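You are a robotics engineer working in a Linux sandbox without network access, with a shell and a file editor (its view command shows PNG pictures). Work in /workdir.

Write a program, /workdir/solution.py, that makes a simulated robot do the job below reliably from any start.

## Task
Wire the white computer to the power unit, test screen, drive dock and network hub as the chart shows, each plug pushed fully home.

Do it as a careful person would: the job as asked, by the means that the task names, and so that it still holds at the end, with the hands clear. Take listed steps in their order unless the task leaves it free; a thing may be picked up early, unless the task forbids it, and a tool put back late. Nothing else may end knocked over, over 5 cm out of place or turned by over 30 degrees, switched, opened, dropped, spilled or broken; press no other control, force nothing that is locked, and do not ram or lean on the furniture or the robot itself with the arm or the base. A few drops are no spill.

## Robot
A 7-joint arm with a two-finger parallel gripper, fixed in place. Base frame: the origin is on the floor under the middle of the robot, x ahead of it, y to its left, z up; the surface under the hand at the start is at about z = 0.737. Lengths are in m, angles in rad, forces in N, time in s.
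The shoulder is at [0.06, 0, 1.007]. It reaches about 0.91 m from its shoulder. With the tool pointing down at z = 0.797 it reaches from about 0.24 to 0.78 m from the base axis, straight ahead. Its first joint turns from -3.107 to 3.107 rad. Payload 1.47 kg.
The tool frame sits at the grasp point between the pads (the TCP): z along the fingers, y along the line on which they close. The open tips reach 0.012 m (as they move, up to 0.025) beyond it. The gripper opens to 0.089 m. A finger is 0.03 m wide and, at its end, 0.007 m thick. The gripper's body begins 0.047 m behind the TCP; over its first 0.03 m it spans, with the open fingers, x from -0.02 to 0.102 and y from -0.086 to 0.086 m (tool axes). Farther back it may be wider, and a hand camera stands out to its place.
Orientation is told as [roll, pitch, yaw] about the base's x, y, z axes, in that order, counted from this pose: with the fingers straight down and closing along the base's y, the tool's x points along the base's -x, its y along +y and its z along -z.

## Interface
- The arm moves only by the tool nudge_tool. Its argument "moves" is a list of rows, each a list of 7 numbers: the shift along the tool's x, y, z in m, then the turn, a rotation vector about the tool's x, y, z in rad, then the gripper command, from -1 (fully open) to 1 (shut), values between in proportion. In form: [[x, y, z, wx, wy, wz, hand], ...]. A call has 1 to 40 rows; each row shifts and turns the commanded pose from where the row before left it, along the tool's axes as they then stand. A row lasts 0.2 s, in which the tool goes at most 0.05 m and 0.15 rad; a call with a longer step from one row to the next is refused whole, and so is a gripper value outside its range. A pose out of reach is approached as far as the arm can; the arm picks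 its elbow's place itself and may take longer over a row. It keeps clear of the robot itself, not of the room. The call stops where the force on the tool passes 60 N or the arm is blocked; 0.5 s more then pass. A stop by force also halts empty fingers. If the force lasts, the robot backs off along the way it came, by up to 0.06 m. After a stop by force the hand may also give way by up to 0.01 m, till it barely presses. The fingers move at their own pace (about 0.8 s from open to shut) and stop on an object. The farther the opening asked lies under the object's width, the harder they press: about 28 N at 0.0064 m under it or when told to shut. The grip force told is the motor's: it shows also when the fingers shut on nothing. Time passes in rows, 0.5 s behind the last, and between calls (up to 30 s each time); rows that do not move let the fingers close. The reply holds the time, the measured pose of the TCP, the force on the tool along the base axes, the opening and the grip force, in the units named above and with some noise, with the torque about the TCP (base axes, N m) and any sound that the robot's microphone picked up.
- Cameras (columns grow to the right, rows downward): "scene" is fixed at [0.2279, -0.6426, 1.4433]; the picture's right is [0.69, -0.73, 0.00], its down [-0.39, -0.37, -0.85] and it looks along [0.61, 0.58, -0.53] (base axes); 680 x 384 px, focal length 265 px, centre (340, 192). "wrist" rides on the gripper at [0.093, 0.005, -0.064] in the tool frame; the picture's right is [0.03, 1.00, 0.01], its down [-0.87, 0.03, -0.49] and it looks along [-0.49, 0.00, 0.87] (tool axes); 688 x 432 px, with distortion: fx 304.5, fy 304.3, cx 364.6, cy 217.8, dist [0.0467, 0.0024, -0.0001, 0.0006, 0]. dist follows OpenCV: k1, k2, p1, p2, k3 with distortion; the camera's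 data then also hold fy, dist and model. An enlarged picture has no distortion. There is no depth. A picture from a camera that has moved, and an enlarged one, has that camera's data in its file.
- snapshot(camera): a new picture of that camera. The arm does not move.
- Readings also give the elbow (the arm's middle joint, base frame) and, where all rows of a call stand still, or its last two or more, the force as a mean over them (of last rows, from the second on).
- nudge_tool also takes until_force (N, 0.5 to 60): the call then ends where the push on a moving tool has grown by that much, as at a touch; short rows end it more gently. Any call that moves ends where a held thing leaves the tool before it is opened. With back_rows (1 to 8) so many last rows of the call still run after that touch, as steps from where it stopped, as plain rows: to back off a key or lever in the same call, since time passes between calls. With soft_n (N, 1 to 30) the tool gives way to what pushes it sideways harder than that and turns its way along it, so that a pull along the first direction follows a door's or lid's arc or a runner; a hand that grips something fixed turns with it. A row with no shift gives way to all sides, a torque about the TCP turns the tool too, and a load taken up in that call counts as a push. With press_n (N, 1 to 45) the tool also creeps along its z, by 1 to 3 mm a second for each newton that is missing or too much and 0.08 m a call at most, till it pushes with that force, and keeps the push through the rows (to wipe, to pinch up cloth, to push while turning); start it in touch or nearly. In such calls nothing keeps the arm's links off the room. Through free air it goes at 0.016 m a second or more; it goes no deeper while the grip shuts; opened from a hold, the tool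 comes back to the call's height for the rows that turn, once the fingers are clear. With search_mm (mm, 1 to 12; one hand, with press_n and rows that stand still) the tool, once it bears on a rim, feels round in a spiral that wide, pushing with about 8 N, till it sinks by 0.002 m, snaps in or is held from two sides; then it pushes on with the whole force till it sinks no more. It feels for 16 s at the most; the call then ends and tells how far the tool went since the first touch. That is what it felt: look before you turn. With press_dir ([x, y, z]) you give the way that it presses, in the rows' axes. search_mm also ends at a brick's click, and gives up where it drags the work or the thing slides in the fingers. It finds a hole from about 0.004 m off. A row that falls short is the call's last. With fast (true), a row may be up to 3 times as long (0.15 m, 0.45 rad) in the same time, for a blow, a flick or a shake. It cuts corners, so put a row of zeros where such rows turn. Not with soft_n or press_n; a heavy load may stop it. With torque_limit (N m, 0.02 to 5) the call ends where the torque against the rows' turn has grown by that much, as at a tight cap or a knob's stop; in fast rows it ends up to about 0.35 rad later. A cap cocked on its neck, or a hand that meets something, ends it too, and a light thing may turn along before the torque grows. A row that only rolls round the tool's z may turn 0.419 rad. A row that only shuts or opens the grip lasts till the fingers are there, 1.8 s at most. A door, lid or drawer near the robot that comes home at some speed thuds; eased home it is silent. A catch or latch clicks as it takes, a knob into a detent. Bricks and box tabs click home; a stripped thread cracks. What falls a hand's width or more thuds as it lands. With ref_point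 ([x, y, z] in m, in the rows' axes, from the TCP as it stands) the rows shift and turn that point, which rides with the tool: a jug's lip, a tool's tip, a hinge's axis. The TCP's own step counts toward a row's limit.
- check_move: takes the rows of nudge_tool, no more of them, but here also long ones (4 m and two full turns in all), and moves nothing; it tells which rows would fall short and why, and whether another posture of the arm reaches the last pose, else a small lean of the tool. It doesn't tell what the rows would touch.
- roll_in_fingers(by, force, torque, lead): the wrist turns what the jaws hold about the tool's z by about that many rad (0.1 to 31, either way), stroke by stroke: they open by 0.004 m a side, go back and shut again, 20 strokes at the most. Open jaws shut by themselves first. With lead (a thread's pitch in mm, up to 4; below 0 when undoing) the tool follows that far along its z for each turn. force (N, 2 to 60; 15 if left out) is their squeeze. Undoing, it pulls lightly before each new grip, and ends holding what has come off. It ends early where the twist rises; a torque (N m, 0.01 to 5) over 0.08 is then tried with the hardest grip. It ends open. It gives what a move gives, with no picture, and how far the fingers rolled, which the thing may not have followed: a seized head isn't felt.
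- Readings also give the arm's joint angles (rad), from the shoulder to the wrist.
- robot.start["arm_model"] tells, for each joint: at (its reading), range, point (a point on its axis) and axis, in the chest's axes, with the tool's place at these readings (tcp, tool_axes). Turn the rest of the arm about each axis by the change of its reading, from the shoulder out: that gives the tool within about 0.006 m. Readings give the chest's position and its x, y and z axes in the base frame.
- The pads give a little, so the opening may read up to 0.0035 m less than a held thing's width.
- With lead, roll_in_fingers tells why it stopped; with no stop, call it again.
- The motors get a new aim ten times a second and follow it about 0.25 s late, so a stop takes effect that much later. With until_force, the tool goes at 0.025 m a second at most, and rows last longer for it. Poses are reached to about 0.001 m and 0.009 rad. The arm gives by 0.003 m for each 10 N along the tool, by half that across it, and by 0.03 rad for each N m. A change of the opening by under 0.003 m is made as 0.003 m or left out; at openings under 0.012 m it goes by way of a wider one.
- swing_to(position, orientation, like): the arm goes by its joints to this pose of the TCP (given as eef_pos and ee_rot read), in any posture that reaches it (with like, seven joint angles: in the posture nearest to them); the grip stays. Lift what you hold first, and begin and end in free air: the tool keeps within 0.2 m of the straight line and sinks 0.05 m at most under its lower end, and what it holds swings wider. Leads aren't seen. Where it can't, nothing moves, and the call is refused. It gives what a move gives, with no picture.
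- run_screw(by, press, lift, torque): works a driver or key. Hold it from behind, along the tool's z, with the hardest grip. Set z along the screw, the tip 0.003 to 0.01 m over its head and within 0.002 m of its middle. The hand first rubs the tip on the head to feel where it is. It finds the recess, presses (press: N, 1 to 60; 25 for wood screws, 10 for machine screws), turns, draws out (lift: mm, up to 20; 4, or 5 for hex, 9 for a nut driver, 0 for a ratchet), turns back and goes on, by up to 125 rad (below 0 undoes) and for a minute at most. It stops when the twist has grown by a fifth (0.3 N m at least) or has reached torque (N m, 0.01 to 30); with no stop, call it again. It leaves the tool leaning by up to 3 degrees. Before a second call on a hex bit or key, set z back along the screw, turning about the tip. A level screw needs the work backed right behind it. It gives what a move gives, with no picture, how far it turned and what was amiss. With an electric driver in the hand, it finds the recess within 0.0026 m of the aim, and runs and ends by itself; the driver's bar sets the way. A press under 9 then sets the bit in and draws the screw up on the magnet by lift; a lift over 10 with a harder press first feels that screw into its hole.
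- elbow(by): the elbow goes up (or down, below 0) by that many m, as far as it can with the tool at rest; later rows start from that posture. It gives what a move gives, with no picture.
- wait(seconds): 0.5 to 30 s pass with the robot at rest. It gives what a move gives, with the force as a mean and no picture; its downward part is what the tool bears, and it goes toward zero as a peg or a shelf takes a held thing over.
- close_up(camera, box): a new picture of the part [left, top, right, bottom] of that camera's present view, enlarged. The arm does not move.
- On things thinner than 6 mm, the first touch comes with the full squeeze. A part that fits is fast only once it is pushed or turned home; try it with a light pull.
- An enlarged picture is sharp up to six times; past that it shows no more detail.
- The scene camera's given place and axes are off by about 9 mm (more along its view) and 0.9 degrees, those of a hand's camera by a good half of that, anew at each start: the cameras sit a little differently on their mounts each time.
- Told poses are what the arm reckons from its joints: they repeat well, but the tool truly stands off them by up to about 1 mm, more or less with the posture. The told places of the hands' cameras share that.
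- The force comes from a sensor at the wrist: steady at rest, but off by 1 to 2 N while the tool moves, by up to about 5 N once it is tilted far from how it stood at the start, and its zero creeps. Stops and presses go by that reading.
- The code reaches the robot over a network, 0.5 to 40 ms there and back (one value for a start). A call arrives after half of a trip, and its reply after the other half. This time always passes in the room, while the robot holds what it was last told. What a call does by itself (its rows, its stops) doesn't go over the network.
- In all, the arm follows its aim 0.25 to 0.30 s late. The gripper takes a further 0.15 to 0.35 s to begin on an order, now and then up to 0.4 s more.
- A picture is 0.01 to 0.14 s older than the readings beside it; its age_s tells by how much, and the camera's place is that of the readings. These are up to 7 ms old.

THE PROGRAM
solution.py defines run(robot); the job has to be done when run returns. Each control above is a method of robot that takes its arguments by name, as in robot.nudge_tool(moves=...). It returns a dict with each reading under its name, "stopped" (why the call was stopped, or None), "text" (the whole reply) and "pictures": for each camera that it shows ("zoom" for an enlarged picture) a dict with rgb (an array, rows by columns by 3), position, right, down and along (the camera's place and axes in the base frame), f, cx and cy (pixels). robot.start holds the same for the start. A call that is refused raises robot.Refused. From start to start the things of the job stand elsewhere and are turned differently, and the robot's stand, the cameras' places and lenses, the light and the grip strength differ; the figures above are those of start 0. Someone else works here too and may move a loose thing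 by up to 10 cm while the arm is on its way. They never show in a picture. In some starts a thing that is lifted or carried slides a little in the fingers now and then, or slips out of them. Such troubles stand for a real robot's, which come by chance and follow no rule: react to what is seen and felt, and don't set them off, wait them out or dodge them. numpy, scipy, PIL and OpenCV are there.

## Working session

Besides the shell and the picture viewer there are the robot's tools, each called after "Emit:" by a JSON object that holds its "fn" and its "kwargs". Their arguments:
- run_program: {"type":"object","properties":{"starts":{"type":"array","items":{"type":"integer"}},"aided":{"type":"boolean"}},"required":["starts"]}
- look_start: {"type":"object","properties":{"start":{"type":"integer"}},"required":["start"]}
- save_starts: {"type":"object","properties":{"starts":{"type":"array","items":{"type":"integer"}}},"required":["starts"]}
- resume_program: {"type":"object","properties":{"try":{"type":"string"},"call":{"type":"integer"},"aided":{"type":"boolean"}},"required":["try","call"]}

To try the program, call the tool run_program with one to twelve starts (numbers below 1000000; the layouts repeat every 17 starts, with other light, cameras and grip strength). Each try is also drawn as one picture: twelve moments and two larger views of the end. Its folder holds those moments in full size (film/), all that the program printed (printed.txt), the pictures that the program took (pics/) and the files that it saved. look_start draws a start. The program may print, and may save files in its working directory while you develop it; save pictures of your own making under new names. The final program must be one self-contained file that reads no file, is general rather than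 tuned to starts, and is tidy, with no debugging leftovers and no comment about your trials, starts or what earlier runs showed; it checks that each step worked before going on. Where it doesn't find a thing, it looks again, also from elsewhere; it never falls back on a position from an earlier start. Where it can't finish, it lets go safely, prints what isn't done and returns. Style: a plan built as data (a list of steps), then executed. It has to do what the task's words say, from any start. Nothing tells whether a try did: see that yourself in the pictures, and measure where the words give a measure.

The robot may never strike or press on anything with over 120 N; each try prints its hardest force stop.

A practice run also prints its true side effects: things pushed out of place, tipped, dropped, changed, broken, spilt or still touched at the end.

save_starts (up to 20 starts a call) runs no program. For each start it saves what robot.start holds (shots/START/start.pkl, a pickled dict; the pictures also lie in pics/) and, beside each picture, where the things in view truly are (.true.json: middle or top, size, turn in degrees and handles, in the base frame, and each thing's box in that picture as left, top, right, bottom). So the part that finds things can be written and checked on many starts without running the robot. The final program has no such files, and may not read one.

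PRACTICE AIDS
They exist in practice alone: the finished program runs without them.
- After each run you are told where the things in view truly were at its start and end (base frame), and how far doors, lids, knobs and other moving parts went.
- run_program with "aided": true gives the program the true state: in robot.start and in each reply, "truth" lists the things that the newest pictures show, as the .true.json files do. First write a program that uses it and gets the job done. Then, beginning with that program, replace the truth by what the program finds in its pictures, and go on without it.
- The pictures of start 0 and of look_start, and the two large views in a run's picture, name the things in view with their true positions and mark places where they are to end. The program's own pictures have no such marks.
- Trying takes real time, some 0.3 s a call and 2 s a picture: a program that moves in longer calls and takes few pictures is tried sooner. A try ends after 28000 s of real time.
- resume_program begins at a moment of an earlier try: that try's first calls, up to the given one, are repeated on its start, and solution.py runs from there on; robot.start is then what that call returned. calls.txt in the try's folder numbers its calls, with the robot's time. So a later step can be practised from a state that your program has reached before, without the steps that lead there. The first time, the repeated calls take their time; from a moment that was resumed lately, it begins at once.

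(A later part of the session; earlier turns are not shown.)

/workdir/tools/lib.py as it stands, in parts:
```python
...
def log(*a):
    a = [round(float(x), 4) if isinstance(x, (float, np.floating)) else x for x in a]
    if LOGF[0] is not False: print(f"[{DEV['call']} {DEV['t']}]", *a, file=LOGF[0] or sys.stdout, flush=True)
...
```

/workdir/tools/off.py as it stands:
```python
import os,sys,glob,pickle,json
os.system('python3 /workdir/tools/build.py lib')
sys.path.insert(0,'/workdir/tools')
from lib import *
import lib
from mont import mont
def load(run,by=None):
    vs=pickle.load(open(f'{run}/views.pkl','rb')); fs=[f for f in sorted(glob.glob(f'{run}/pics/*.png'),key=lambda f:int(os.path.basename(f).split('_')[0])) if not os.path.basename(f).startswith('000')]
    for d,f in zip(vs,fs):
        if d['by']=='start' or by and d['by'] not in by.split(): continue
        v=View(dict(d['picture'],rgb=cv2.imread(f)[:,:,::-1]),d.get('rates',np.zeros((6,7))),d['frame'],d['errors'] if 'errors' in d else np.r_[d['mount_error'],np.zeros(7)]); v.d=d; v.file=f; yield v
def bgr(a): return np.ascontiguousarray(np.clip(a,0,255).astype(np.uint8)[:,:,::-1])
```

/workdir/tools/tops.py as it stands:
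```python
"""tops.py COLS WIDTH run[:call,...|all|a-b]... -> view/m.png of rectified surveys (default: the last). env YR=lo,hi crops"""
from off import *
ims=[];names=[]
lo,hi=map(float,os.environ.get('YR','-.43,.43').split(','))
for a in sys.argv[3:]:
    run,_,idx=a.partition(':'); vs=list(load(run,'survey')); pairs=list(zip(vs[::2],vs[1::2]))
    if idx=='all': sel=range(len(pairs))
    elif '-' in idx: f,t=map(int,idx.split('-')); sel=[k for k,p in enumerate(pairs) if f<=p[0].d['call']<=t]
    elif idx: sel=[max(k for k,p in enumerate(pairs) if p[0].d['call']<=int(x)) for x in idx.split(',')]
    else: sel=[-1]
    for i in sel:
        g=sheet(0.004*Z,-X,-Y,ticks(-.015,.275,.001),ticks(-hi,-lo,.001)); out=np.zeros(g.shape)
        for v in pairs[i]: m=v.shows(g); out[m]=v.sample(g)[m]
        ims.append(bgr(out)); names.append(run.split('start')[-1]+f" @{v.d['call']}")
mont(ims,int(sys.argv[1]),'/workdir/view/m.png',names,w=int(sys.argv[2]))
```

Emit:
{"fn": "run_program", "kwargs": {"starts": [1717,1701,1702,1703,1705,1706,1707,1709,1711,1712,1713,1716], "aided": true}}

```text
start 1717: the program ran to its end; ended at 565 s after 400 calls; force stops 0; side effects: none; picture: runs/027_start1717/film.png
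truly, at the start (base frame, m): black lead middle [0.477, 0.216, 0.74]; black plug middle [0.587, 0.369, 0.743], turned -43.0 degrees; black plug middle [0.443, 0.026, 0.743], turned -176.0 degrees; yellow lead middle [0.598, 0.096, 0.74]; yellow plug middle [0.649, 0.278, 0.744], turned -32.0 degrees; yellow plug middle [0.569, -0.097, 0.743], turned 165.0 degrees; white lead middle [0.621, 0.245, 0.74]; white plug middle [0.61, 0.409, 0.742], turned 4.0 degrees; white plug middle [0.634, 0.081, 0.742], turned -175.0 degrees; blue lead middle [0.577, 0.086, 0.74]; blue plug middle [0.561, 0.238, 0.742], turned 24.0 degrees; blue plug middle [0.508, -0.042, 0.742], turned 123.0 degrees
truly, at the end (base frame, m): black lead middle [0.622, 0.375, 0.754]; black plug middle [0.73, 0.462, 0.772], turned -101.0 degrees; black plug middle [0.686, 0.239, 0.773], turned -102.0 degrees; yellow lead middle [0.542, -0.022, 0.76]; yellow plug middle [0.651, 0.058, 0.773], turned -101.0 degrees; yellow plug middle [0.61, -0.151, 0.773], turned -101.0 degrees; white lead middle [0.614, 0.284, 0.756]; white plug middle [0.707, 0.345, 0.773], turned -102.0 degrees; white plug middle [0.677, 0.196, 0.773], turned -101.0 degrees; blue lead middle [0.567, 0.059, 0.762]; blue plug middle [0.658, 0.104, 0.773], turned -101.0 degrees; blue plug middle [0.632, -0.029, 0.773], turned -102.0 degrees
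All eight plugs are home.

start 1701: the program ran to its end; ended at 587 s after 410 calls; force stops 0; side effects: none; picture: runs/027_start1701/film.png
truly, at the start (base frame, m): black lead middle [0.402, 0.251, 0.739]; black plug middle [0.358, 0.439, 0.742], turned 1.0 degrees; black plug middle [0.454, 0.068, 0.742], turned -163.0 degrees; yellow lead middle [0.495, 0.183, 0.739]; yellow plug middle [0.471, 0.374, 0.742], turned 29.0 degrees; yellow plug middle [0.505, -0.014, 0.742], turned -174.0 degrees; white lead middle [0.536, 0.326, 0.74]; white plug middle [0.519, 0.487, 0.741], turned 23.0 degrees; white plug middle [0.527, 0.163, 0.742], turned 175.0 degrees; blue lead middle [0.548, 0.154, 0.739]; blue plug middle [0.52, 0.311, 0.741], turned 10.0 degrees; blue plug middle [0.574, -0.003, 0.741], turned -172.0 degrees
truly, at the end (base frame, m): black lead middle [0.436, 0.504, 0.758]; black plug middle [0.499, 0.625, 0.772], turned -77.0 degrees; black plug middle [0.55, 0.403, 0.772], turned -78.0 degrees; yellow lead middle [0.527, 0.108, 0.758]; yellow plug middle [0.594, 0.224, 0.772], turned -77.0 degrees; yellow plug middle [0.641, 0.017, 0.772], turned -78.0 degrees; white lead middle [0.462, 0.424, 0.76]; white plug middle [0.526, 0.508, 0.772], turned -77.0 degrees; white plug middle [0.56, 0.36, 0.773], turned -78.0 degrees; blue lead middle [0.516, 0.19, 0.759]; blue plug middle [0.581, 0.268, 0.772], turned -77.0 degrees; blue plug middle [0.612, 0.136, 0.772], turned -77.0 degrees
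All eight plugs are home.

start 1702: the program ran to its end; ended at 547 s after 393 calls; force stops 0; side effects: none; picture: runs/027_start1702/film.png
truly, at the start (base frame, m): black lead middle [0.404, 0.326, 0.739]; black plug middle [0.379, 0.517, 0.741], turned -19.0 degrees; black plug middle [0.487, 0.152, 0.741], turned -137.0 degrees; yellow lead middle [0.381, 0.192, 0.739]; yellow plug middle [0.447, 0.373, 0.748], turned -29.0 degrees; yellow plug middle [0.363, -0.002, 0.742], turned -178.0 degrees; white lead middle [0.457, 0.501, 0.738]; white plug middle [0.543, 0.608, 0.741], turned -68.0 degrees; white plug middle [0.477, 0.352, 0.741], turned -142.0 degrees; blue lead middle [0.527, 0.149, 0.738]; blue plug middle [0.553, 0.304, 0.74], turned 0.0 degrees; blue plug middle [0.46, 0.01, 0.74], turned 141.0 degrees
truly, at the end (base frame, m): black lead middle [0.513, 0.457, 0.751]; black plug middle [0.604, 0.572, 0.77], turned -92.0 degrees; black plug middle [0.597, 0.344, 0.771], turned -92.0 degrees; yellow lead middle [0.498, 0.062, 0.757]; yellow plug middle [0.593, 0.16, 0.771], turned -92.0 degrees; yellow plug middle [0.586, -0.053, 0.771], turned -92.0 degrees; white lead middle [0.518, 0.391, 0.76]; white plug middle [0.6, 0.452, 0.771], turned -92.0 degrees; white plug middle [0.595, 0.3, 0.771], turned -92.0 degrees; blue lead middle [0.51, 0.149, 0.758]; blue plug middle [0.592, 0.206, 0.771], turned -92.0 degrees; blue plug middle [0.588, 0.07, 0.771], turned -92.0 degrees
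All eight plugs are home.

start 1703: the program ran to its end; ended at 875 s after 663 calls; force stops 0; side effects: st white lead a on the floor; st white lead b on the floor; st white lead b was dropped, not set down; picture: runs/027_start1703/film.png
truly, at the start (base frame, m): black lead middle [0.552, 0.272, 0.739]; black plug middle [0.463, 0.441, 0.742], turned 54.0 degrees; black plug middle [0.551, 0.083, 0.742], turned 161.0 degrees; yellow lead middle [0.503, 0.177, 0.739]; yellow plug middle [0.463, 0.36, 0.742], turned 31.0 degrees; yellow plug middle [0.436, 0.013, 0.742], turned 134.0 degrees; white lead middle [0.514, 0.427, 0.74]; white plug middle [0.495, 0.589, 0.741], turned 12.0 degrees; white plug middle [0.523, 0.265, 0.742], turned 177.0 degrees; blue lead middle [0.612, 0.143, 0.739]; blue plug middle [0.587, 0.3, 0.741], turned 11.0 degrees; blue plug middle [0.604, -0.013, 0.741], turned 168.0 degrees; cream top shell middle [0.483, -0.365, 0.741], turned -116.0 degrees; blue circuit board middle [0.661, -0.307, 0.756], turned -117.0 degrees; rib rest middle [0.66, -0.31, 0.741], turned -117.0 degrees
truly, at the end (base frame, m): black lead middle [0.555, 0.443, 0.755]; black plug middle [0.647, 0.559, 0.772], turned -93.0 degrees; black plug middle [0.635, 0.331, 0.771], turned -93.0 degrees; yellow lead middle [0.53, 0.052, 0.756]; yellow plug middle [0.627, 0.147, 0.771], turned -93.0 degrees; yellow plug middle [0.616, -0.065, 0.772], turned -94.0 degrees; white lead middle [0.257, 0.426, 0.0]; white plug middle [0.376, 0.343, 0.001], turned -140.0 degrees; white plug middle [0.106, 0.408, 0.002], turned 116.0 degrees; blue lead middle [0.544, 0.136, 0.758]; blue plug middle [0.628, 0.194, 0.771], turned -93.0 degrees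; blue plug middle [0.62, 0.058, 0.771], turned -93.0 degrees
Not done: plug in the white video lead

start 1705: the program ran to its end; ended at 544 s after 385 calls; force stops 0; side effects: none; picture: runs/027_start1705/film.png
truly, at the start (base frame, m): black lead middle [0.381, 0.349, 0.742]; black plug middle [0.44, 0.531, 0.745], turned -31.0 degrees; black plug middle [0.392, 0.153, 0.745], turned -171.0 degrees; yellow lead middle [0.54, 0.231, 0.744]; yellow plug middle [0.54, 0.424, 0.746], turned -8.0 degrees; yellow plug middle [0.527, 0.043, 0.746], turned 159.0 degrees; white lead middle [0.494, 0.373, 0.742]; white plug middle [0.494, 0.536, 0.745], turned 7.0 degrees; white plug middle [0.455, 0.216, 0.745], turned 161.0 degrees; blue lead middle [0.584, 0.12, 0.742]; blue plug middle [0.544, 0.272, 0.744], turned 9.0 degrees; blue plug middle [0.62, -0.033, 0.744], turned -176.0 degrees
truly, at the end (base frame, m): black lead middle [0.468, 0.497, 0.757]; black plug middle [0.539, 0.619, 0.775], turned -80.0 degrees; black plug middle [0.577, 0.395, 0.775], turned -81.0 degrees; yellow lead middle [0.538, 0.099, 0.759]; yellow plug middle [0.611, 0.214, 0.776], turned -80.0 degrees; yellow plug middle [0.647, 0.004, 0.775], turned -80.0 degrees; white lead middle [0.492, 0.416, 0.759]; white plug middle [0.559, 0.501, 0.775], turned -80.0 degrees; white plug middle [0.585, 0.351, 0.775], turned -80.0 degrees; blue lead middle [0.532, 0.184, 0.762]; blue plug middle [0.601, 0.259, 0.775], turned -81.0 degrees; blue plug middle [0.624, 0.124, 0.775], turned -80.0 degrees
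All eight plugs are home.

start 1706: the program ran to its end; ended at 574 s after 401 calls; force stops 0; side effects: none; picture: runs/027_start1706/film.png
truly, at the start (base frame, m): black lead middle [0.412, 0.217, 0.735]; black plug middle [0.427, 0.411, 0.738], turned 10.0 degrees; black plug middle [0.367, 0.025, 0.738], turned 168.0 degrees; yellow lead middle [0.422, 0.037, 0.735]; yellow plug middle [0.463, 0.229, 0.739], turned -11.0 degrees; yellow plug middle [0.374, -0.154, 0.739], turned 165.0 degrees; white lead middle [0.493, 0.335, 0.735]; white plug middle [0.485, 0.485, 0.738], turned 33.0 degrees; white plug middle [0.518, 0.175, 0.738], turned -164.0 degrees; blue lead middle [0.548, 0.052, 0.735]; blue plug middle [0.574, 0.204, 0.737], turned 13.0 degrees; blue plug middle [0.471, -0.082, 0.737], turned 131.0 degrees
truly, at the end (base frame, m): black lead middle [0.536, 0.378, 0.752]; black plug middle [0.629, 0.484, 0.768], turned -93.0 degrees; black plug middle [0.618, 0.256, 0.768], turned -93.0 degrees; yellow lead middle [0.514, -0.023, 0.754]; yellow plug middle [0.611, 0.073, 0.768], turned -93.0 degrees; yellow plug middle [0.6, -0.14, 0.768], turned -94.0 degrees; white lead middle [0.54, 0.304, 0.756]; white plug middle [0.623, 0.364, 0.768], turned -92.0 degrees; white plug middle [0.616, 0.213, 0.768], turned -93.0 degrees; blue lead middle [0.528, 0.063, 0.756]; blue plug middle [0.611, 0.119, 0.769], turned -92.0 degrees; blue plug middle [0.604, -0.017, 0.768], turned -93.0 degrees
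All eight plugs are home.

start 1707: the program ran to its end; ended at 605 s after 431 calls; force stops 0; side effects: none; picture: runs/027_start1707/film.png
truly, at the start (base frame, m): black lead middle [0.468, 0.377, 0.75]; black plug middle [0.406, 0.561, 0.753], turned 35.0 degrees; black plug middle [0.454, 0.183, 0.753], turned 168.0 degrees; yellow lead middle [0.555, 0.207, 0.752]; yellow plug middle [0.606, 0.388, 0.753], turned 5.0 degrees; yellow plug middle [0.431, 0.064, 0.753], turned 141.0 degrees; white lead middle [0.55, 0.33, 0.75]; white plug middle [0.494, 0.485, 0.752], turned 20.0 degrees; white plug middle [0.606, 0.176, 0.752], turned -160.0 degrees; blue lead middle [0.594, 0.137, 0.75]; blue plug middle [0.587, 0.295, 0.753], turned -2.0 degrees; blue plug middle [0.611, -0.022, 0.752], turned -173.0 degrees
truly, at the end (base frame, m): black lead middle [0.534, 0.424, 0.764]; black plug middle [0.613, 0.54, 0.783], turned -84.0 degrees; black plug middle [0.634, 0.314, 0.783], turned -85.0 degrees; yellow lead middle [0.569, 0.026, 0.768]; yellow plug middle [0.651, 0.13, 0.783], turned -84.0 degrees; yellow plug middle [0.67, -0.082, 0.783], turned -85.0 degrees; white lead middle [0.55, 0.342, 0.766]; white plug middle [0.624, 0.421, 0.782], turned -85.0 degrees; white plug middle [0.637, 0.269, 0.783], turned -84.0 degrees; blue lead middle [0.571, 0.107, 0.77]; blue plug middle [0.645, 0.176, 0.783], turned -85.0 degrees; blue plug middle [0.657, 0.04, 0.783], turned -84.0 degrees
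All eight plugs are home.

start 1709: the program ran to its end; ended at 577 s after 401 calls; force stops 0; side effects: none; picture: runs/027_start1709/film.png
truly, at the start (base frame, m): black lead middle [0.464, 0.205, 0.747]; black plug middle [0.506, 0.394, 0.748], turned -23.0 degrees; black plug middle [0.47, 0.007, 0.748], turned -176.0 degrees; yellow lead middle [0.451, 0.016, 0.745]; yellow plug middle [0.514, 0.196, 0.749], turned -4.0 degrees; yellow plug middle [0.412, -0.176, 0.749], turned 176.0 degrees; white lead middle [0.573, 0.241, 0.745]; white plug middle [0.559, 0.402, 0.748], turned 6.0 degrees; white plug middle [0.541, 0.095, 0.748], turned 144.0 degrees; blue lead middle [0.583, -0.006, 0.745]; blue plug middle [0.642, 0.133, 0.747], turned -1.0 degrees; blue plug middle [0.473, -0.108, 0.747], turned 132.0 degrees; cream top shell middle [0.465, -0.383, 0.747], turned -104.0 degrees; blue circuit board middle [0.549, -0.487, 0.762], turned -94.0 degrees; rib rest middle [0.549, -0.49, 0.748], turned -94.0 degrees
truly, at the end (base frame, m): black lead middle [0.603, 0.327, 0.761]; black plug middle [0.717, 0.413, 0.778], turned -103.0 degrees; black plug middle [0.662, 0.192, 0.779], turned -104.0 degrees; yellow lead middle [0.509, -0.059, 0.763]; yellow plug middle [0.619, 0.013, 0.779], turned -104.0 degrees; yellow plug middle [0.568, -0.194, 0.778], turned -105.0 degrees; white lead middle [0.592, 0.25, 0.766]; white plug middle [0.688, 0.297, 0.778], turned -104.0 degrees; white plug middle [0.651, 0.149, 0.778], turned -105.0 degrees; blue lead middle [0.541, 0.024, 0.765]; blue plug middle [0.629, 0.058, 0.779], turned -104.0 degrees; blue plug middle [0.596, -0.074, 0.778], turned -104.0 degrees
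All eight plugs are home.

start 1711: the program ran to its end; ended at 758 s after 526 calls; force stops 0; side effects: none; picture: runs/027_start1711/film.png
truly, at the start (base frame, m): black lead middle [0.433, 0.282, 0.748]; black plug middle [0.403, 0.479, 0.751], turned 9.0 degrees; black plug middle [0.464, 0.084, 0.751], turned -171.0 degrees; yellow lead middle [0.416, 0.16, 0.748]; yellow plug middle [0.384, 0.351, 0.751], turned 21.0 degrees; yellow plug middle [0.377, -0.025, 0.751], turned 156.0 degrees; white lead middle [0.53, 0.279, 0.748]; white plug middle [0.507, 0.442, 0.75], turned 5.0 degrees; white plug middle [0.542, 0.115, 0.75], turned -177.0 degrees; blue lead middle [0.518, 0.047, 0.747]; blue plug middle [0.492, 0.198, 0.75], turned 24.0 degrees; blue plug middle [0.46, -0.087, 0.75], turned 137.0 degrees
truly, at the end (base frame, m): black lead middle [0.48, 0.374, 0.764]; black plug middle [0.569, 0.483, 0.78], turned -89.0 degrees; black plug middle [0.571, 0.255, 0.781], turned -90.0 degrees; yellow lead middle [0.482, -0.03, 0.767]; yellow plug middle [0.574, 0.071, 0.781], turned -90.0 degrees; yellow plug middle [0.575, -0.142, 0.78], turned -90.0 degrees; white lead middle [0.488, 0.29, 0.764]; white plug middle [0.569, 0.364, 0.78], turned -90.0 degrees; white plug middle [0.571, 0.211, 0.78], turned -90.0 degrees; blue lead middle [0.49, 0.055, 0.768]; blue plug middle [0.571, 0.117, 0.78], turned -90.0 degrees; blue plug middle [0.572, -0.019, 0.78], turned -90.0 degrees
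All eight plugs are home.

start 1712: the program ran to its end; ended at 518 s after 378 calls; force stops 0; side effects: none; picture: runs/027_start1712/film.png
truly, at the start (base frame, m): black lead middle [0.385, 0.294, 0.74]; black plug middle [0.4, 0.486, 0.743], turned -19.0 degrees; black plug middle [0.396, 0.097, 0.743], turned 179.0 degrees; yellow lead middle [0.39, 0.232, 0.744]; yellow plug middle [0.413, 0.414, 0.744], turned -25.0 degrees; yellow plug middle [0.438, 0.044, 0.744], turned -162.0 degrees; white lead middle [0.502, 0.305, 0.74]; white plug middle [0.51, 0.469, 0.743], turned -5.0 degrees; white plug middle [0.512, 0.144, 0.743], turned -160.0 degrees; blue lead middle [0.481, 0.126, 0.74]; blue plug middle [0.455, 0.283, 0.742], turned 10.0 degrees; blue plug middle [0.5, -0.032, 0.742], turned -177.0 degrees
truly, at the end (base frame, m): black lead middle [0.518, 0.419, 0.757]; black plug middle [0.615, 0.521, 0.773], turned -93.0 degrees; black plug middle [0.6, 0.293, 0.774], turned -94.0 degrees; yellow lead middle [0.493, 0.016, 0.761]; yellow plug middle [0.591, 0.109, 0.774], turned -94.0 degrees; yellow plug middle [0.577, -0.103, 0.773], turned -94.0 degrees; white lead middle [0.523, 0.338, 0.757]; white plug middle [0.607, 0.401, 0.773], turned -95.0 degrees; white plug middle [0.597, 0.25, 0.773], turned -94.0 degrees; blue lead middle [0.507, 0.099, 0.762]; blue plug middle [0.591, 0.156, 0.773], turned -94.0 degrees; blue plug middle [0.583, 0.02, 0.773], turned -94.0 degrees
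All eight plugs are home.

start 1713: the program ran to its end; ended at 916 s after 615 calls; force stops 0; side effects: none; picture: runs/027_start1713/film.png
truly, at the start (base frame, m): black lead middle [0.425, 0.292, 0.747]; black plug middle [0.331, 0.465, 0.747], turned 26.0 degrees; black plug middle [0.463, 0.108, 0.747], turned 172.0 degrees; yellow lead middle [0.476, 0.215, 0.745]; yellow plug middle [0.436, 0.399, 0.748], turned -11.0 degrees; yellow plug middle [0.523, 0.028, 0.748], turned -170.0 degrees; white lead middle [0.383, 0.402, 0.744]; white plug middle [0.376, 0.566, 0.747], turned 3.0 degrees; white plug middle [0.39, 0.237, 0.747], turned -177.0 degrees; blue lead middle [0.485, 0.086, 0.746]; blue plug middle [0.536, 0.236, 0.747], turned -19.0 degrees; blue plug middle [0.468, -0.07, 0.746], turned -168.0 degrees; wiring chart middle [0.781, 0.229, 0.875], turned -95.0 degrees
truly, at the end (base frame, m): black lead middle [0.429, 0.465, 0.76]; black plug middle [0.51, 0.581, 0.777], turned -86.0 degrees; black plug middle [0.527, 0.353, 0.777], turned -86.0 degrees; yellow lead middle [0.458, 0.06, 0.76]; yellow plug middle [0.542, 0.17, 0.777], turned -86.0 degrees; yellow plug middle [0.558, -0.042, 0.777], turned -86.0 degrees; white lead middle [0.441, 0.374, 0.767]; white plug middle [0.518, 0.46, 0.777], turned -82.0 degrees; white plug middle [0.53, 0.309, 0.777], turned -86.0 degrees; blue lead middle [0.462, 0.149, 0.762]; blue plug middle [0.537, 0.216, 0.777], turned -86.0 degrees; blue plug middle [0.547, 0.08, 0.777], turned -86.0 degrees
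All eight plugs are home.

start 1716: the program ran to its end; ended at 621 s after 444 calls; force stops 0; side effects: none; picture: runs/027_start1716/film.png
truly, at the start (base frame, m): black lead middle [0.419, 0.364, 0.74]; black plug middle [0.28, 0.494, 0.741], turned 59.0 degrees; black plug middle [0.438, 0.196, 0.742], turned 154.0 degrees; yellow lead middle [0.455, 0.202, 0.739]; yellow plug middle [0.5, 0.379, 0.742], turned -15.0 degrees; yellow plug middle [0.437, 0.01, 0.742], turned 175.0 degrees; white lead middle [0.507, 0.392, 0.738]; white plug middle [0.48, 0.553, 0.741], turned 13.0 degrees; white plug middle [0.499, 0.23, 0.741], turned 169.0 degrees; blue lead middle [0.575, 0.142, 0.738]; blue plug middle [0.557, 0.3, 0.74], turned 4.0 degrees; blue plug middle [0.602, -0.015, 0.74], turned -170.0 degrees
truly, at the end (base frame, m): black lead middle [0.419, 0.5, 0.757]; black plug middle [0.479, 0.628, 0.771], turned -74.0 degrees; black plug middle [0.538, 0.409, 0.771], turned -75.0 degrees; yellow lead middle [0.526, 0.118, 0.758]; yellow plug middle [0.587, 0.231, 0.772], turned -74.0 degrees; yellow plug middle [0.642, 0.025, 0.771], turned -75.0 degrees; white lead middle [0.449, 0.425, 0.758]; white plug middle [0.51, 0.513, 0.771], turned -75.0 degrees; white plug middle [0.549, 0.366, 0.771], turned -75.0 degrees; blue lead middle [0.511, 0.194, 0.757]; blue plug middle [0.573, 0.275, 0.771], turned -75.0 degrees; blue plug middle [0.608, 0.144, 0.771], turned -75.0 degrees
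All eight plugs are home.
```

```bash
cd /workdir && python3 tools/summ.py runs/027_* | cut -c1-900
```

```text
027_start1701: ok; ok; @117 no grasp; @122 high ; ok; @162 no grasp; @175 slide whi [-.02 .23 .59] [-.08 -.01] [. .7]; ok; ok; @268 high ; ok; ok; ok
027_start1702: ok; ok; ok; ok; ok; @233 covered; @234 drag blu 4 [-.11 -. ] [-.05 -.05]; ok; ok; ok
027_start1703: @56 no grasp; @61 high ; ok; @102 no plug; @103 swing bla 19 [-.2 .17] [.06 .02]; @119 no plug; @120 swing bla 5 [-.21 .16] [.07 .03]; @123 !!black the fingers caught more than the cord; @126 THUD; @137 no plug; @138 swing bla 3 [-.23 .16] [.09 .02]; @154 no plug; @155 swing bla 2 [-.24 .19] [ .1 -.01]; @171 no plug; @172 swing bla 2 [-.24 .24] [ .1 -.06]; @228 no grasp; @239 slide bla [-.24 .35 2.45] [ .05 -.03] [-.5 .03]; ok; @287 !!white the lead cannot be got at; @292 !!white the lead cannot be got at; @296 !!white the lead cannot be got at; @300 !!white the lead cannot be got at; @304 !!white the lead cannot be got at; @308 !!white the lead cannot be got at; @312 !!white the lead cannot be got at; @316 !!white the lead cannot be got at; @320 !!white the lead cannot be got at; @324 !!white the lead cannot be got at; @332 no grasp; @336 no grasp; @350 slide blu [-.03 -.
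027_start1705: ok; ok; ok; ok; @196 no grasp; @201 high ; ok; @244 high -.05; ok; ok; ok
027_start1706: ok; ok; ok; ok; ok; @237 covered; @238 drag blu 4 [-.1 -.01] [-.05 -.05]; ok; @300 high .1; ok; ok
027_start1707: ok; ok; @121 covered; @130 high ; ok; @171 high ; @191 rim 2.9; @200 rim 2.9; ok(16N/19); ok; @268 covered; @269 drag blu 4 [-.1 .02] [-.02 -.07]; ok; ok; ok
027_start1709: ok; @74 high ; ok; ok; ok; ok; @244 covered; @245 drag blu 4 [-.08 . ] [-.06 -.03]; ok; ok; ok
027_start1711: ok; @76 high ; ok; ok; @166 high ; ok; ok; @254 covered; @255 drag blu 4 [-.13 . ] [-.03 -.06]; @259 STOP draw_out:row 6: force; @277 high -.05; ok; ok; @385 mouth 15.0; @394 mouth 15.0; @403 mouth 15.0; @412 rim 15.0; @421 rim 15.0; @430 mouth 15.0; @439 mouth 15.3; @440 width .015; @454 laid out [ .02 -.02]; @454 !!yellow the plug did not go in 18N/39; ok
027_start1712: ok; @75 high ; ok; @114 high ; ok; ok; ok; ok; ok; ok
027_start1713: ok; ok; ok; ok; ok; ok; @274 no grasp; @278 threaded; @290 slide yel [-.04 -.23 -1.48] [-.06 -.03] [-.5 .03]; @305 no grasp; @309 threaded; @321 slide yel [-.04 -.23 -1.51] [-.06 -.03] [-.5 .03]; @335 no grasp; @339 threaded; @351 slide yel [-.05 -.23 -1.51] [-.06 -.03] [-.75 .03]; @365 no grasp; @369 threaded; @381 slide yel [-.05 -.23 -1.51] [-.06 -.03] [-1. .03]; @395 no grasp; @399 threaded; @400 drag yel 6 [-.11 .06] [ .01 -.07]; @421 no grasp; @425 covered; @434 rub caught; @435 slide yel [-.1 .08 1.43] [-.05 -.1 ] [-.75 .03]; @449 no grasp; ok; ok; @537 LOST computer VIDEO inf; ok
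027_start1716: @56 rim 11.9; @65 rim 11.9; ok(31N/26); ok; @137 no grasp; ok; ok; @222 no grasp; @226 no grasp; @236 slide blu [-.06 -.33 -1.65] [-.04 .02] [1.5 .03]; @269 rim 16.7; @278 rim 16.7; ok(16N/19); ok; ok; ok
027_start1717: ok; ok; @116 high ; ok; @156 no grasp; @170 slide whi [-.04 -.06 -1.24] [-.09 .01] [-.25 .03]; @181 high ; ok; ok; ok; ok; ok
```

```bash
cd /workdir && YR=-0.1,0.43 tools/py tools/tops.py 3 500 runs/027_start1703:50,98,115,133,168,222; grep -E "loose|inspect" runs/027_start1703/log.txt | sed -E 's/ +/ /g;s/array//g' | cut -c1-140 | sed -n '1,12p'
```

```text
[28 37.7] loose [(1.18, ([-0.086, -0.162, -1.833])), (1.12, ([-0.193, 0.192, 2.618]))]
[32 43.1] inspect [-0.1932 0.1925 0.0061 2.5569 0.0002 0. ] 0.6186 -0.0 TRUE[-0.2 -0.2 1.5] 1 90
[32 43.1] inspect [-0.1933 0.1927 0.0089 2.558 -0.0012 0.0001] 0.9896 -0.0007 TRUE[-0.4 -0. -1.3] 1 90
[32 43.1] inspect [-0.1933 0.1927 0.0089 2.5578 -0.0008 0.0001] 0.9896 -0.0007 TRUE[-0.4 -0. -1.3] 1 90
[32 43.1] inspect [-0.1953 0.1883 0.0241 2.5594 -0.0031 -0. ] 0.5567 -0.0011 TRUE[ 0.4 -4.8 -16.5] 0 90
[32 43.1] inspect [-0.1953 0.1883 0.0241 2.5597 -0.0029 -0. ] 0.5567 -0.0011 TRUE[ 0.4 -4.8 -16.5] 0 90
[60 50.8] inspect [-0.0854 -0.1603 0.006 -1.85 0.0013 -0. ] 0.5851 0.0003 TRUE[ 0.4 -0.3 1.6] 0 90
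[60 50.8] inspect [-0.0855 -0.1607 0.0094 -1.8434 -0.0043 -0. ] 0.9894 -0.0007 TRUE[ 0. -0.2 -1.8] -0 90
[60 50.8] inspect [-0.0855 -0.1607 0.0094 -1.8433 -0.0044 -0. ] 0.9947 -0.0007 TRUE[ 0. -0.2 -1.8] -0 90
[60 50.8] inspect [-0.0914 -0.1575 0.0258 -1.8413 0.0098 -0. ] 0.4526 0.0 TRUE[ 1.5 6.2 -18.2] -0 90
[60 50.8] inspect [-0.0914 -0.1575 0.0258 -1.8413 0.0082 -0. ] 0.4526 0.0 TRUE[ 1.5 6.2 -18.1] -0 90
[98 109.0] loose [(0.65, ([-0.229, 0.18 , 2.618]))]
```

View /workdir/view/m.png

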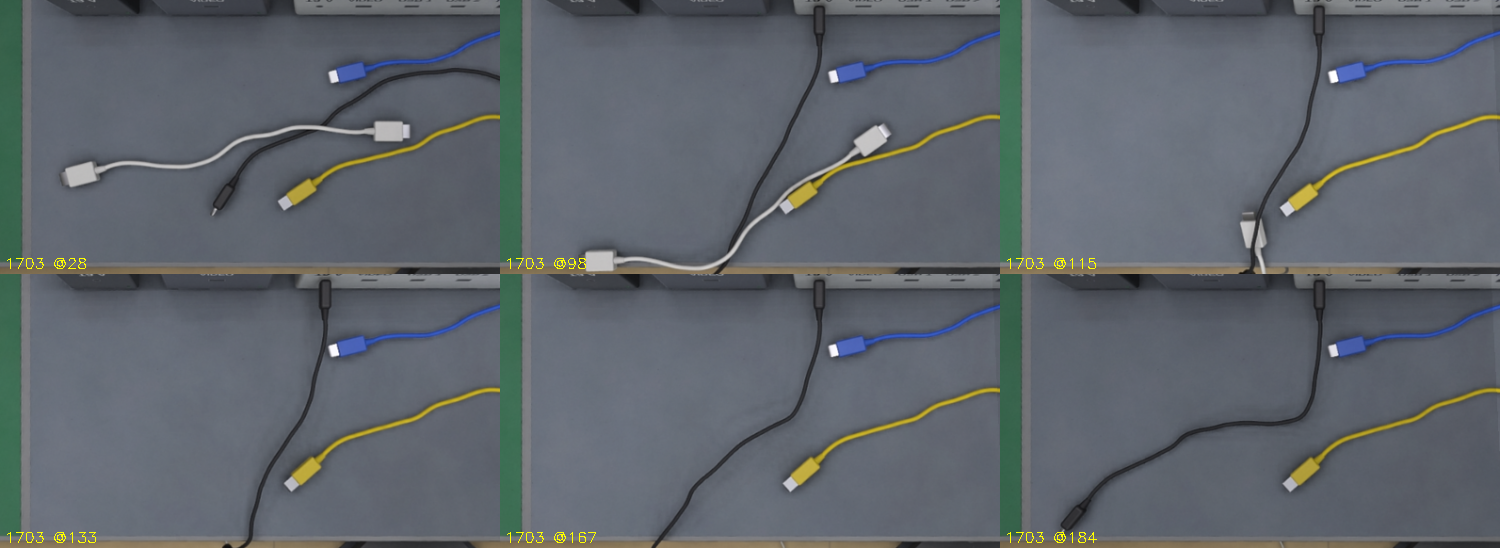

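```bash
cd /workdir && YR=-0.38,0.36 tools/py tools/tops.py 2 700 runs/027_start1713:30,270,300,417,445,999; grep -E "gap" runs/027_start1713/log.txt | sed -E 's/ +/ /g;s/array//g' | cut -c1-140 | grep VIDEO
```

```text
[144 202.7] gap screen VIDEO [ 0.5 0.1 -0. ] 0.0022 1.0 TRUE[ 0.6 -0.3 -0.9] -0 90
[184 256.1] gap computer VIDEO [ 0.5 0. -0. ] -0.0011 1.0 TRUE[ 0.6 0.2 -0.9] -0 91
[533 813.2] gap screen VIDEO [ 0. -1.1 -0. ] 0.0725 1.0 TRUE[-0.5 -1.2 -0.9] 4 90
[537 816.3] gap computer VIDEO [ 4.2 -1.1 0. ] -0.0068 0.0353 TRUE[-93. -73.2 -30.9] -55 90
[586 880.0] gap computer VIDEO [ 0.4 0.3 -0. ] -0.0006 1.0 TRUE[ 0.5 -0.8 -0.9] -0 90
[594 891.8] gap screen VIDEO [-0.2 -1. -0. ] 0.0675 1.0 TRUE[-0.5 -1.2 -0.9] 4 91
[598 894.9] gap computer VIDEO [ 0.8 0. -0. ] -0.0002 1.0 TRUE[ 0.5 -0.8 -0.9] -0 90
```

View /workdir/view/m.png

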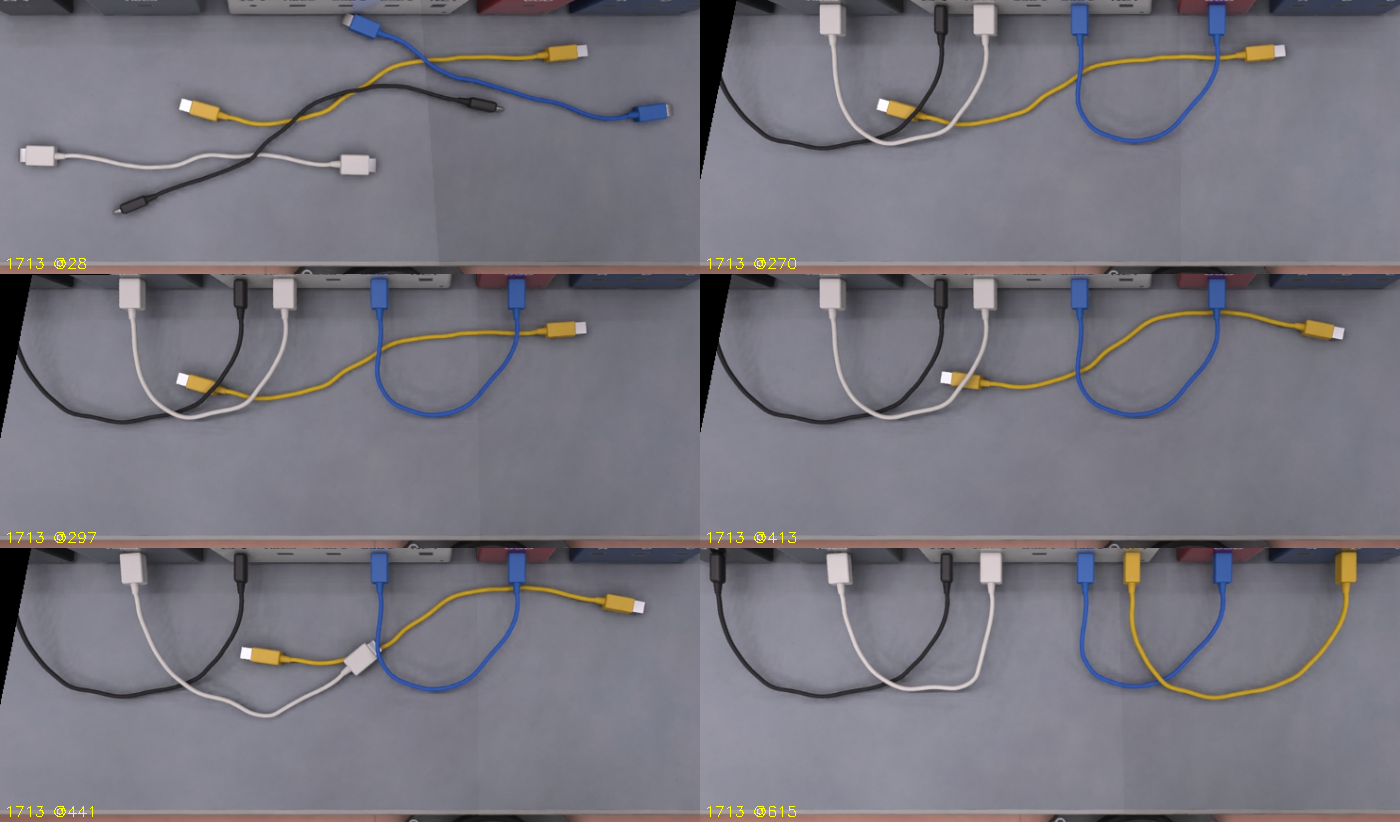

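```bash
cd /workdir && tools/py - <<'E'
import re,glob,numpy as np
G={}
for d in sorted(glob.glob('runs/02[0157]_*')):
    R=[];prev=None
    for l in open(d+'/log.txt'):
        m=re.match(r'\[\d+ [\d.]+\] rub \[([^\]]*)\]',l)
        if m: R.append(list(map(float,m[1].split())))
        if '*slide' in l:
            r=np.array(R[2:]);R=[]
            a=[np.array(x.split(),float) for x in re.findall(r'\[([^\]]*)\]',l)[1:]]
            prev=(d[5:],l.split('slide ')[1][:3],a,(np.hypot(r[:,0],r[:,1]).mean()/r[:,2].mean()) if len(r) else 0)
        elif prev and '] loose' in l:
            P=[np.array(x.split(','),float) for x in re.findall(r'array\(\[([^\]]*)\]',l)]
            a=prev[2]
            if P:
                p=min(P,key=lambda p:np.linalg.norm(p[:2]-a[0][:2])); print(prev[0].replace('_start',':'),prev[1],'lean',a[2][1],'mu %.2f'%prev[3],'moved %.0f/%.0f'%(100*np.linalg.norm(p[:2]-a[0][:2]),100*np.linalg.norm(a[1])),end=' | ')
            prev=None
        m=re.match(r'\[\d+ [\d.]+\] gap (.*?) \[([^\]]*)\] (\S+) (\S+) TRUE\[([^\]]*)\]',l)
        if m and float(m[4])>0.5: G.setdefault(m[1],[]).append([float(m[2].split()[0]),float(m[2].split()[1]),float(m[3]),float(m[5].split()[0])])
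print()
for k,v in G.items():
    v=np.array(v); print(k,len(v),'x',np.sort(v[:,0])[[0,1,2,5,len(v)//2,-1]],'|y|',np.sort(abs(v[:,1]))[-3:],'|h|',np.sort(abs(v[:,2]))[-4:].round(3))
E
```

```text
020:15 bla lean 0.03 mu 0.33 moved 2/4 | 020:15 whi lean 0.03 mu 0.41 moved 6/7 | 020:16 blu lean 0.03 mu 1.60 moved 1/4 | 020:2 whi lean 0.03 mu 0.51 moved 4/4 | 020:3 blu lean 0.7 mu 0.71 moved 1/9 | 020:3 blu lean 0.03 mu 0.45 moved 4/7 | 020:9 bla lean 0.03 mu 0.57 moved 2/3 | 021:14 yel lean 0.03 mu 0.34 moved 1/4 | 021:14 yel lean 0.03 mu 0.36 moved 1/4 | 021:14 yel lean 0.03 mu 0.34 moved 0/4 | 021:14 yel lean 0.03 mu 0.36 moved 0/4 | 021:14 yel lean 0.03 mu 0.45 moved 1/6 | 021:14 yel lean 0.03 mu 0.17 moved 1/3 | 021:15 whi lean 0.03 mu 0.40 moved 5/6 | 021:15 whi lean 0.03 mu 0.36 moved 3/4 | 021:15 blu lean 0.03 mu 0.57 moved 0/3 | 021:17 whi lean 0.03 mu 0.51 moved 2/13 | 021:25 blu lean 0.03 mu 0.56 moved 1/6 | 021:25 blu lean 0.03 mu 0.58 moved 1/4 | 021:25 blu lean 0.03 mu 1.27 moved 0/4 | 021:3 blu lean 0.7 mu 0.65 moved 2/9 | 021:3 blu lean 0.03 mu 0.40 moved 3/7 | 021:4 whi lean 0.03 mu 0.53 moved 2/4 | 025:21 whi lean 0.03 mu 0.52 moved 1/4 | 025:24 whi lean 0.03 mu 0.57 moved 5/3 | 025:25 blu lean 0.03 mu 0.32 moved 4/6 | 025:32 whi lean 0.03 mu 0.22 moved 1/6 | 025:42 blu lean 0.03 mu 0.47 moved 5/6 | 025:44 blu lean 0.03 mu 0.39 moved 12/13 | 027:1701 whi lean 0.7 mu 0.47 moved 9/8 | 027:1703 bla lean 0.03 mu 0.54 moved 4/6 | 027:1703 blu lean 0.7 mu 0.47 moved 5/9 | 027:1713 yel lean 0.03 mu 0.73 moved 0/7 | 027:1713 yel lean 0.03 mu 1.55 moved 1/7 | 027:1713 yel lean 0.03 mu 1.45 moved 1/7 | 027:1713 yel lean 0.03 mu 1.73 moved 1/7 | 027:1713 yel lean 0.03 mu 1.22 moved 0/11 | 027:1716 blu lean 0.03 mu 0.42 moved 4/4 | 027:1717 whi lean 0.03 mu 0.55 moved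 2/9 | 
power 19 V 84 x [-0.5 -0.4 -0.2 -0.2  0.5  1.4] |y| [1.  1.2 1.3] |h| [0.03  0.035 0.051 0.056]
computer 19 V 84 x [-0.9 -0.8 -0.7 -0.3  0.4  1. ] |y| [0.7 0.8 1. ] |h| [0.019 0.025 0.026 0.028]
screen VIDEO 80 x [-0.8 -0.7 -0.7 -0.4  0.3  1.1] |y| [1.  1.  1.1] |h| [0.04  0.041 0.068 0.072]
computer VIDEO 79 x [-0.3 -0.2 -0.2 -0.1  0.3  0.9] |y| [0.5 0.6 0.8] |h| [0.021 0.021 0.021 0.024]
dock USB 84 x [-0.7 -0.6 -0.5 -0.3  0.2  0.9] |y| [0.7 0.8 0.9] |h| [0.017 0.021 0.031 0.074]
computer USB 2 84 x [-0.4 -0.3 -0.2 -0.1  0.3  1.1] |y| [0.8 0.8 0.9] |h| [0.011 0.013 0.016 0.024]
hub B 75 x [-0.6 -0.6 -0.4 -0.2  0.2  0.9] |y| [1.1 1.2 1.5] |h| [0.016 0.016 0.017 0.025]
computer NET 78 x [-0.3 -0.3 -0.3 -0.1  0.3  0.8] |y| [0.7 0.8 1. ] |h| [0.013 0.013 0.014 0.014]
```

```bash
cd /workdir && tools/lg runs/027_start1713 310 321 inspect | sed -E 's/ w .*//' | grep -v "^[0-9]* rub" | cut -c1-120; grep -n "slide" runs/027_start1717/log.txt | cut -c1-50; tools/lg runs/027_start1717 158 170 inspect | sed -E 's/ w .*//' | grep -v "^[0-9]* rub" | cut -c1-120; ls runs/027_start1717/pics | sed -n '40,48p' | tr '\n' ' '
```

```text
311 mv reach [-.0548 -.2339 .0988 -.4984 .0318 -.0022] err [-.1 -.8 -.2] F [.2 . -.2]
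312 mv rub [-.0549 -.234 .0431 -.4984 .0319 -.0022] err [-.3 -.9 .1] F [-.5 .4 .1]
313 mv rub [-.0546 -.2343 .0371 -.4994 .0319 -.0022] err [. -1.1 10.6] F [-.1 -.1 .4]
314 mv rub [-.0546 -.2344 .0371 -.4994 .0319 -.0022] err [.1 -.1 1.] F [-.5 -.1 2.7]
315 mv rub [-.0644 -.2393 .0365 -.4702 .0348 .0038] err [.2 .3 .9] F [-.6 1.1 2.8]
316 mv rub [-.0743 -.2446 .0354 -.4334 .0298 -.0022] err [.3 .3 .1] F [-.2 .1 .1]
317 mv rub [-.0848 -.2497 .0336 -.3984 .0308 -.0002] err [-.3 .6 -.2] F [-.1 -.2 .2]
318 mv rub [-.094 -.2556 .0322 -.3634 .0308 -.0002] err [.4 -. -.2] F [-.3 .2 .1]
319 mv rub [-.104 -.2606 .0293 -.3274 .0308 -.0002] err [.4 .3 -1.6] F [-.2 . .1]
320 mv rub [-.1138 -.2661 .0281 -.2924 .0318 -.0001] err [.5 .2 -1.3] F [-.4 .1 -.1]
321 mv rub [-.1145 -.2663 .0479 -.2924 .0318 -.0001] err [-.1 -.1 -1.5] F [-.4 -.1 -.1]
321 *slide yel [-.04 -.23 -1.51] [-.06 -.03] [-.5 .03]
211:[170 249.7] *slide whi [-0.04 -0.06 -1.24] [-0
158 mv reach [-.0375 -.0573 .0971 -.2477 .0321 -.0056] err [1.1 -.2 .6] F [.1 -.4 .]
159 mv rub [-.0382 -.0571 .0407 -.2475 .032 -.0054] err [.4 -. .3] F [-.3 -.8 .3]
160 mv rub [-.0374 -.0569 .0345 -.2475 .032 -.0054] err [1.2 .2 8.] F [-. -.5 .7]
161 mv rub [-.0374 -.0569 .0344 -.2475 .032 -.0054] err [-. -. .9] F [-.6 -.7 2.3]
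162 mv rub [-.0481 -.0562 .0348 -.2485 .034 -.0053] err [.5 -.5 2.] F [1.1 -.9 2.6]
163 mv rub [-.0591 -.0546 .0347 -.2484 .0359 -.0033] err [.7 -.2 2.4] F [2.1 -1.2 4.2]
164 mv rub [-.0712 -.0537 .0342 -.2484 .0349 -.0052] err [-.1 -.5 1.9] F [1. -1.6 3.1]
165 mv rub [-.0829 -.0527 .034 -.2484 .0349 -.0051] err [-.6 -.7 2.] F [1.4 -1.3 3.2]
166 mv rub [-.0946 -.0513 .0335 -.2474 .0328 -.0061] err [-1. -.6 1.8] F [. -2. 3.]
167 mv rub [-.1052 -.0496 .0326 -.2473 .0328 -.004] err [-.4 -.2 1.3] F [-.1 -.4 -.]
168 mv rub [-.1163 -.0486 .0308 -.2472 .0328 -.004] err [-.2 -.4 1.1] F [-.2 -.4 .1]
169 mv rub [-.1276 -.0468 .029 -.2472 .0327 -.0039] err [-.3 .2 1.] F [-.1 -.5 .1]
170 mv rub [-.1279 -.0467 .0488 -.2483 .0328 -.004] err [-.5 .3 .7] F [-. -.5 .]
170 *slide whi [-.04 -.06 -1.24] [-.09 .01] [-.25 .03]
056_zoom.png 076_zoom.json 076_zoom.png 082_zoom.json 082_zoom.png 083_zoom.json 083_zoom.png 085_zoom.json 085_zoom.png 
```

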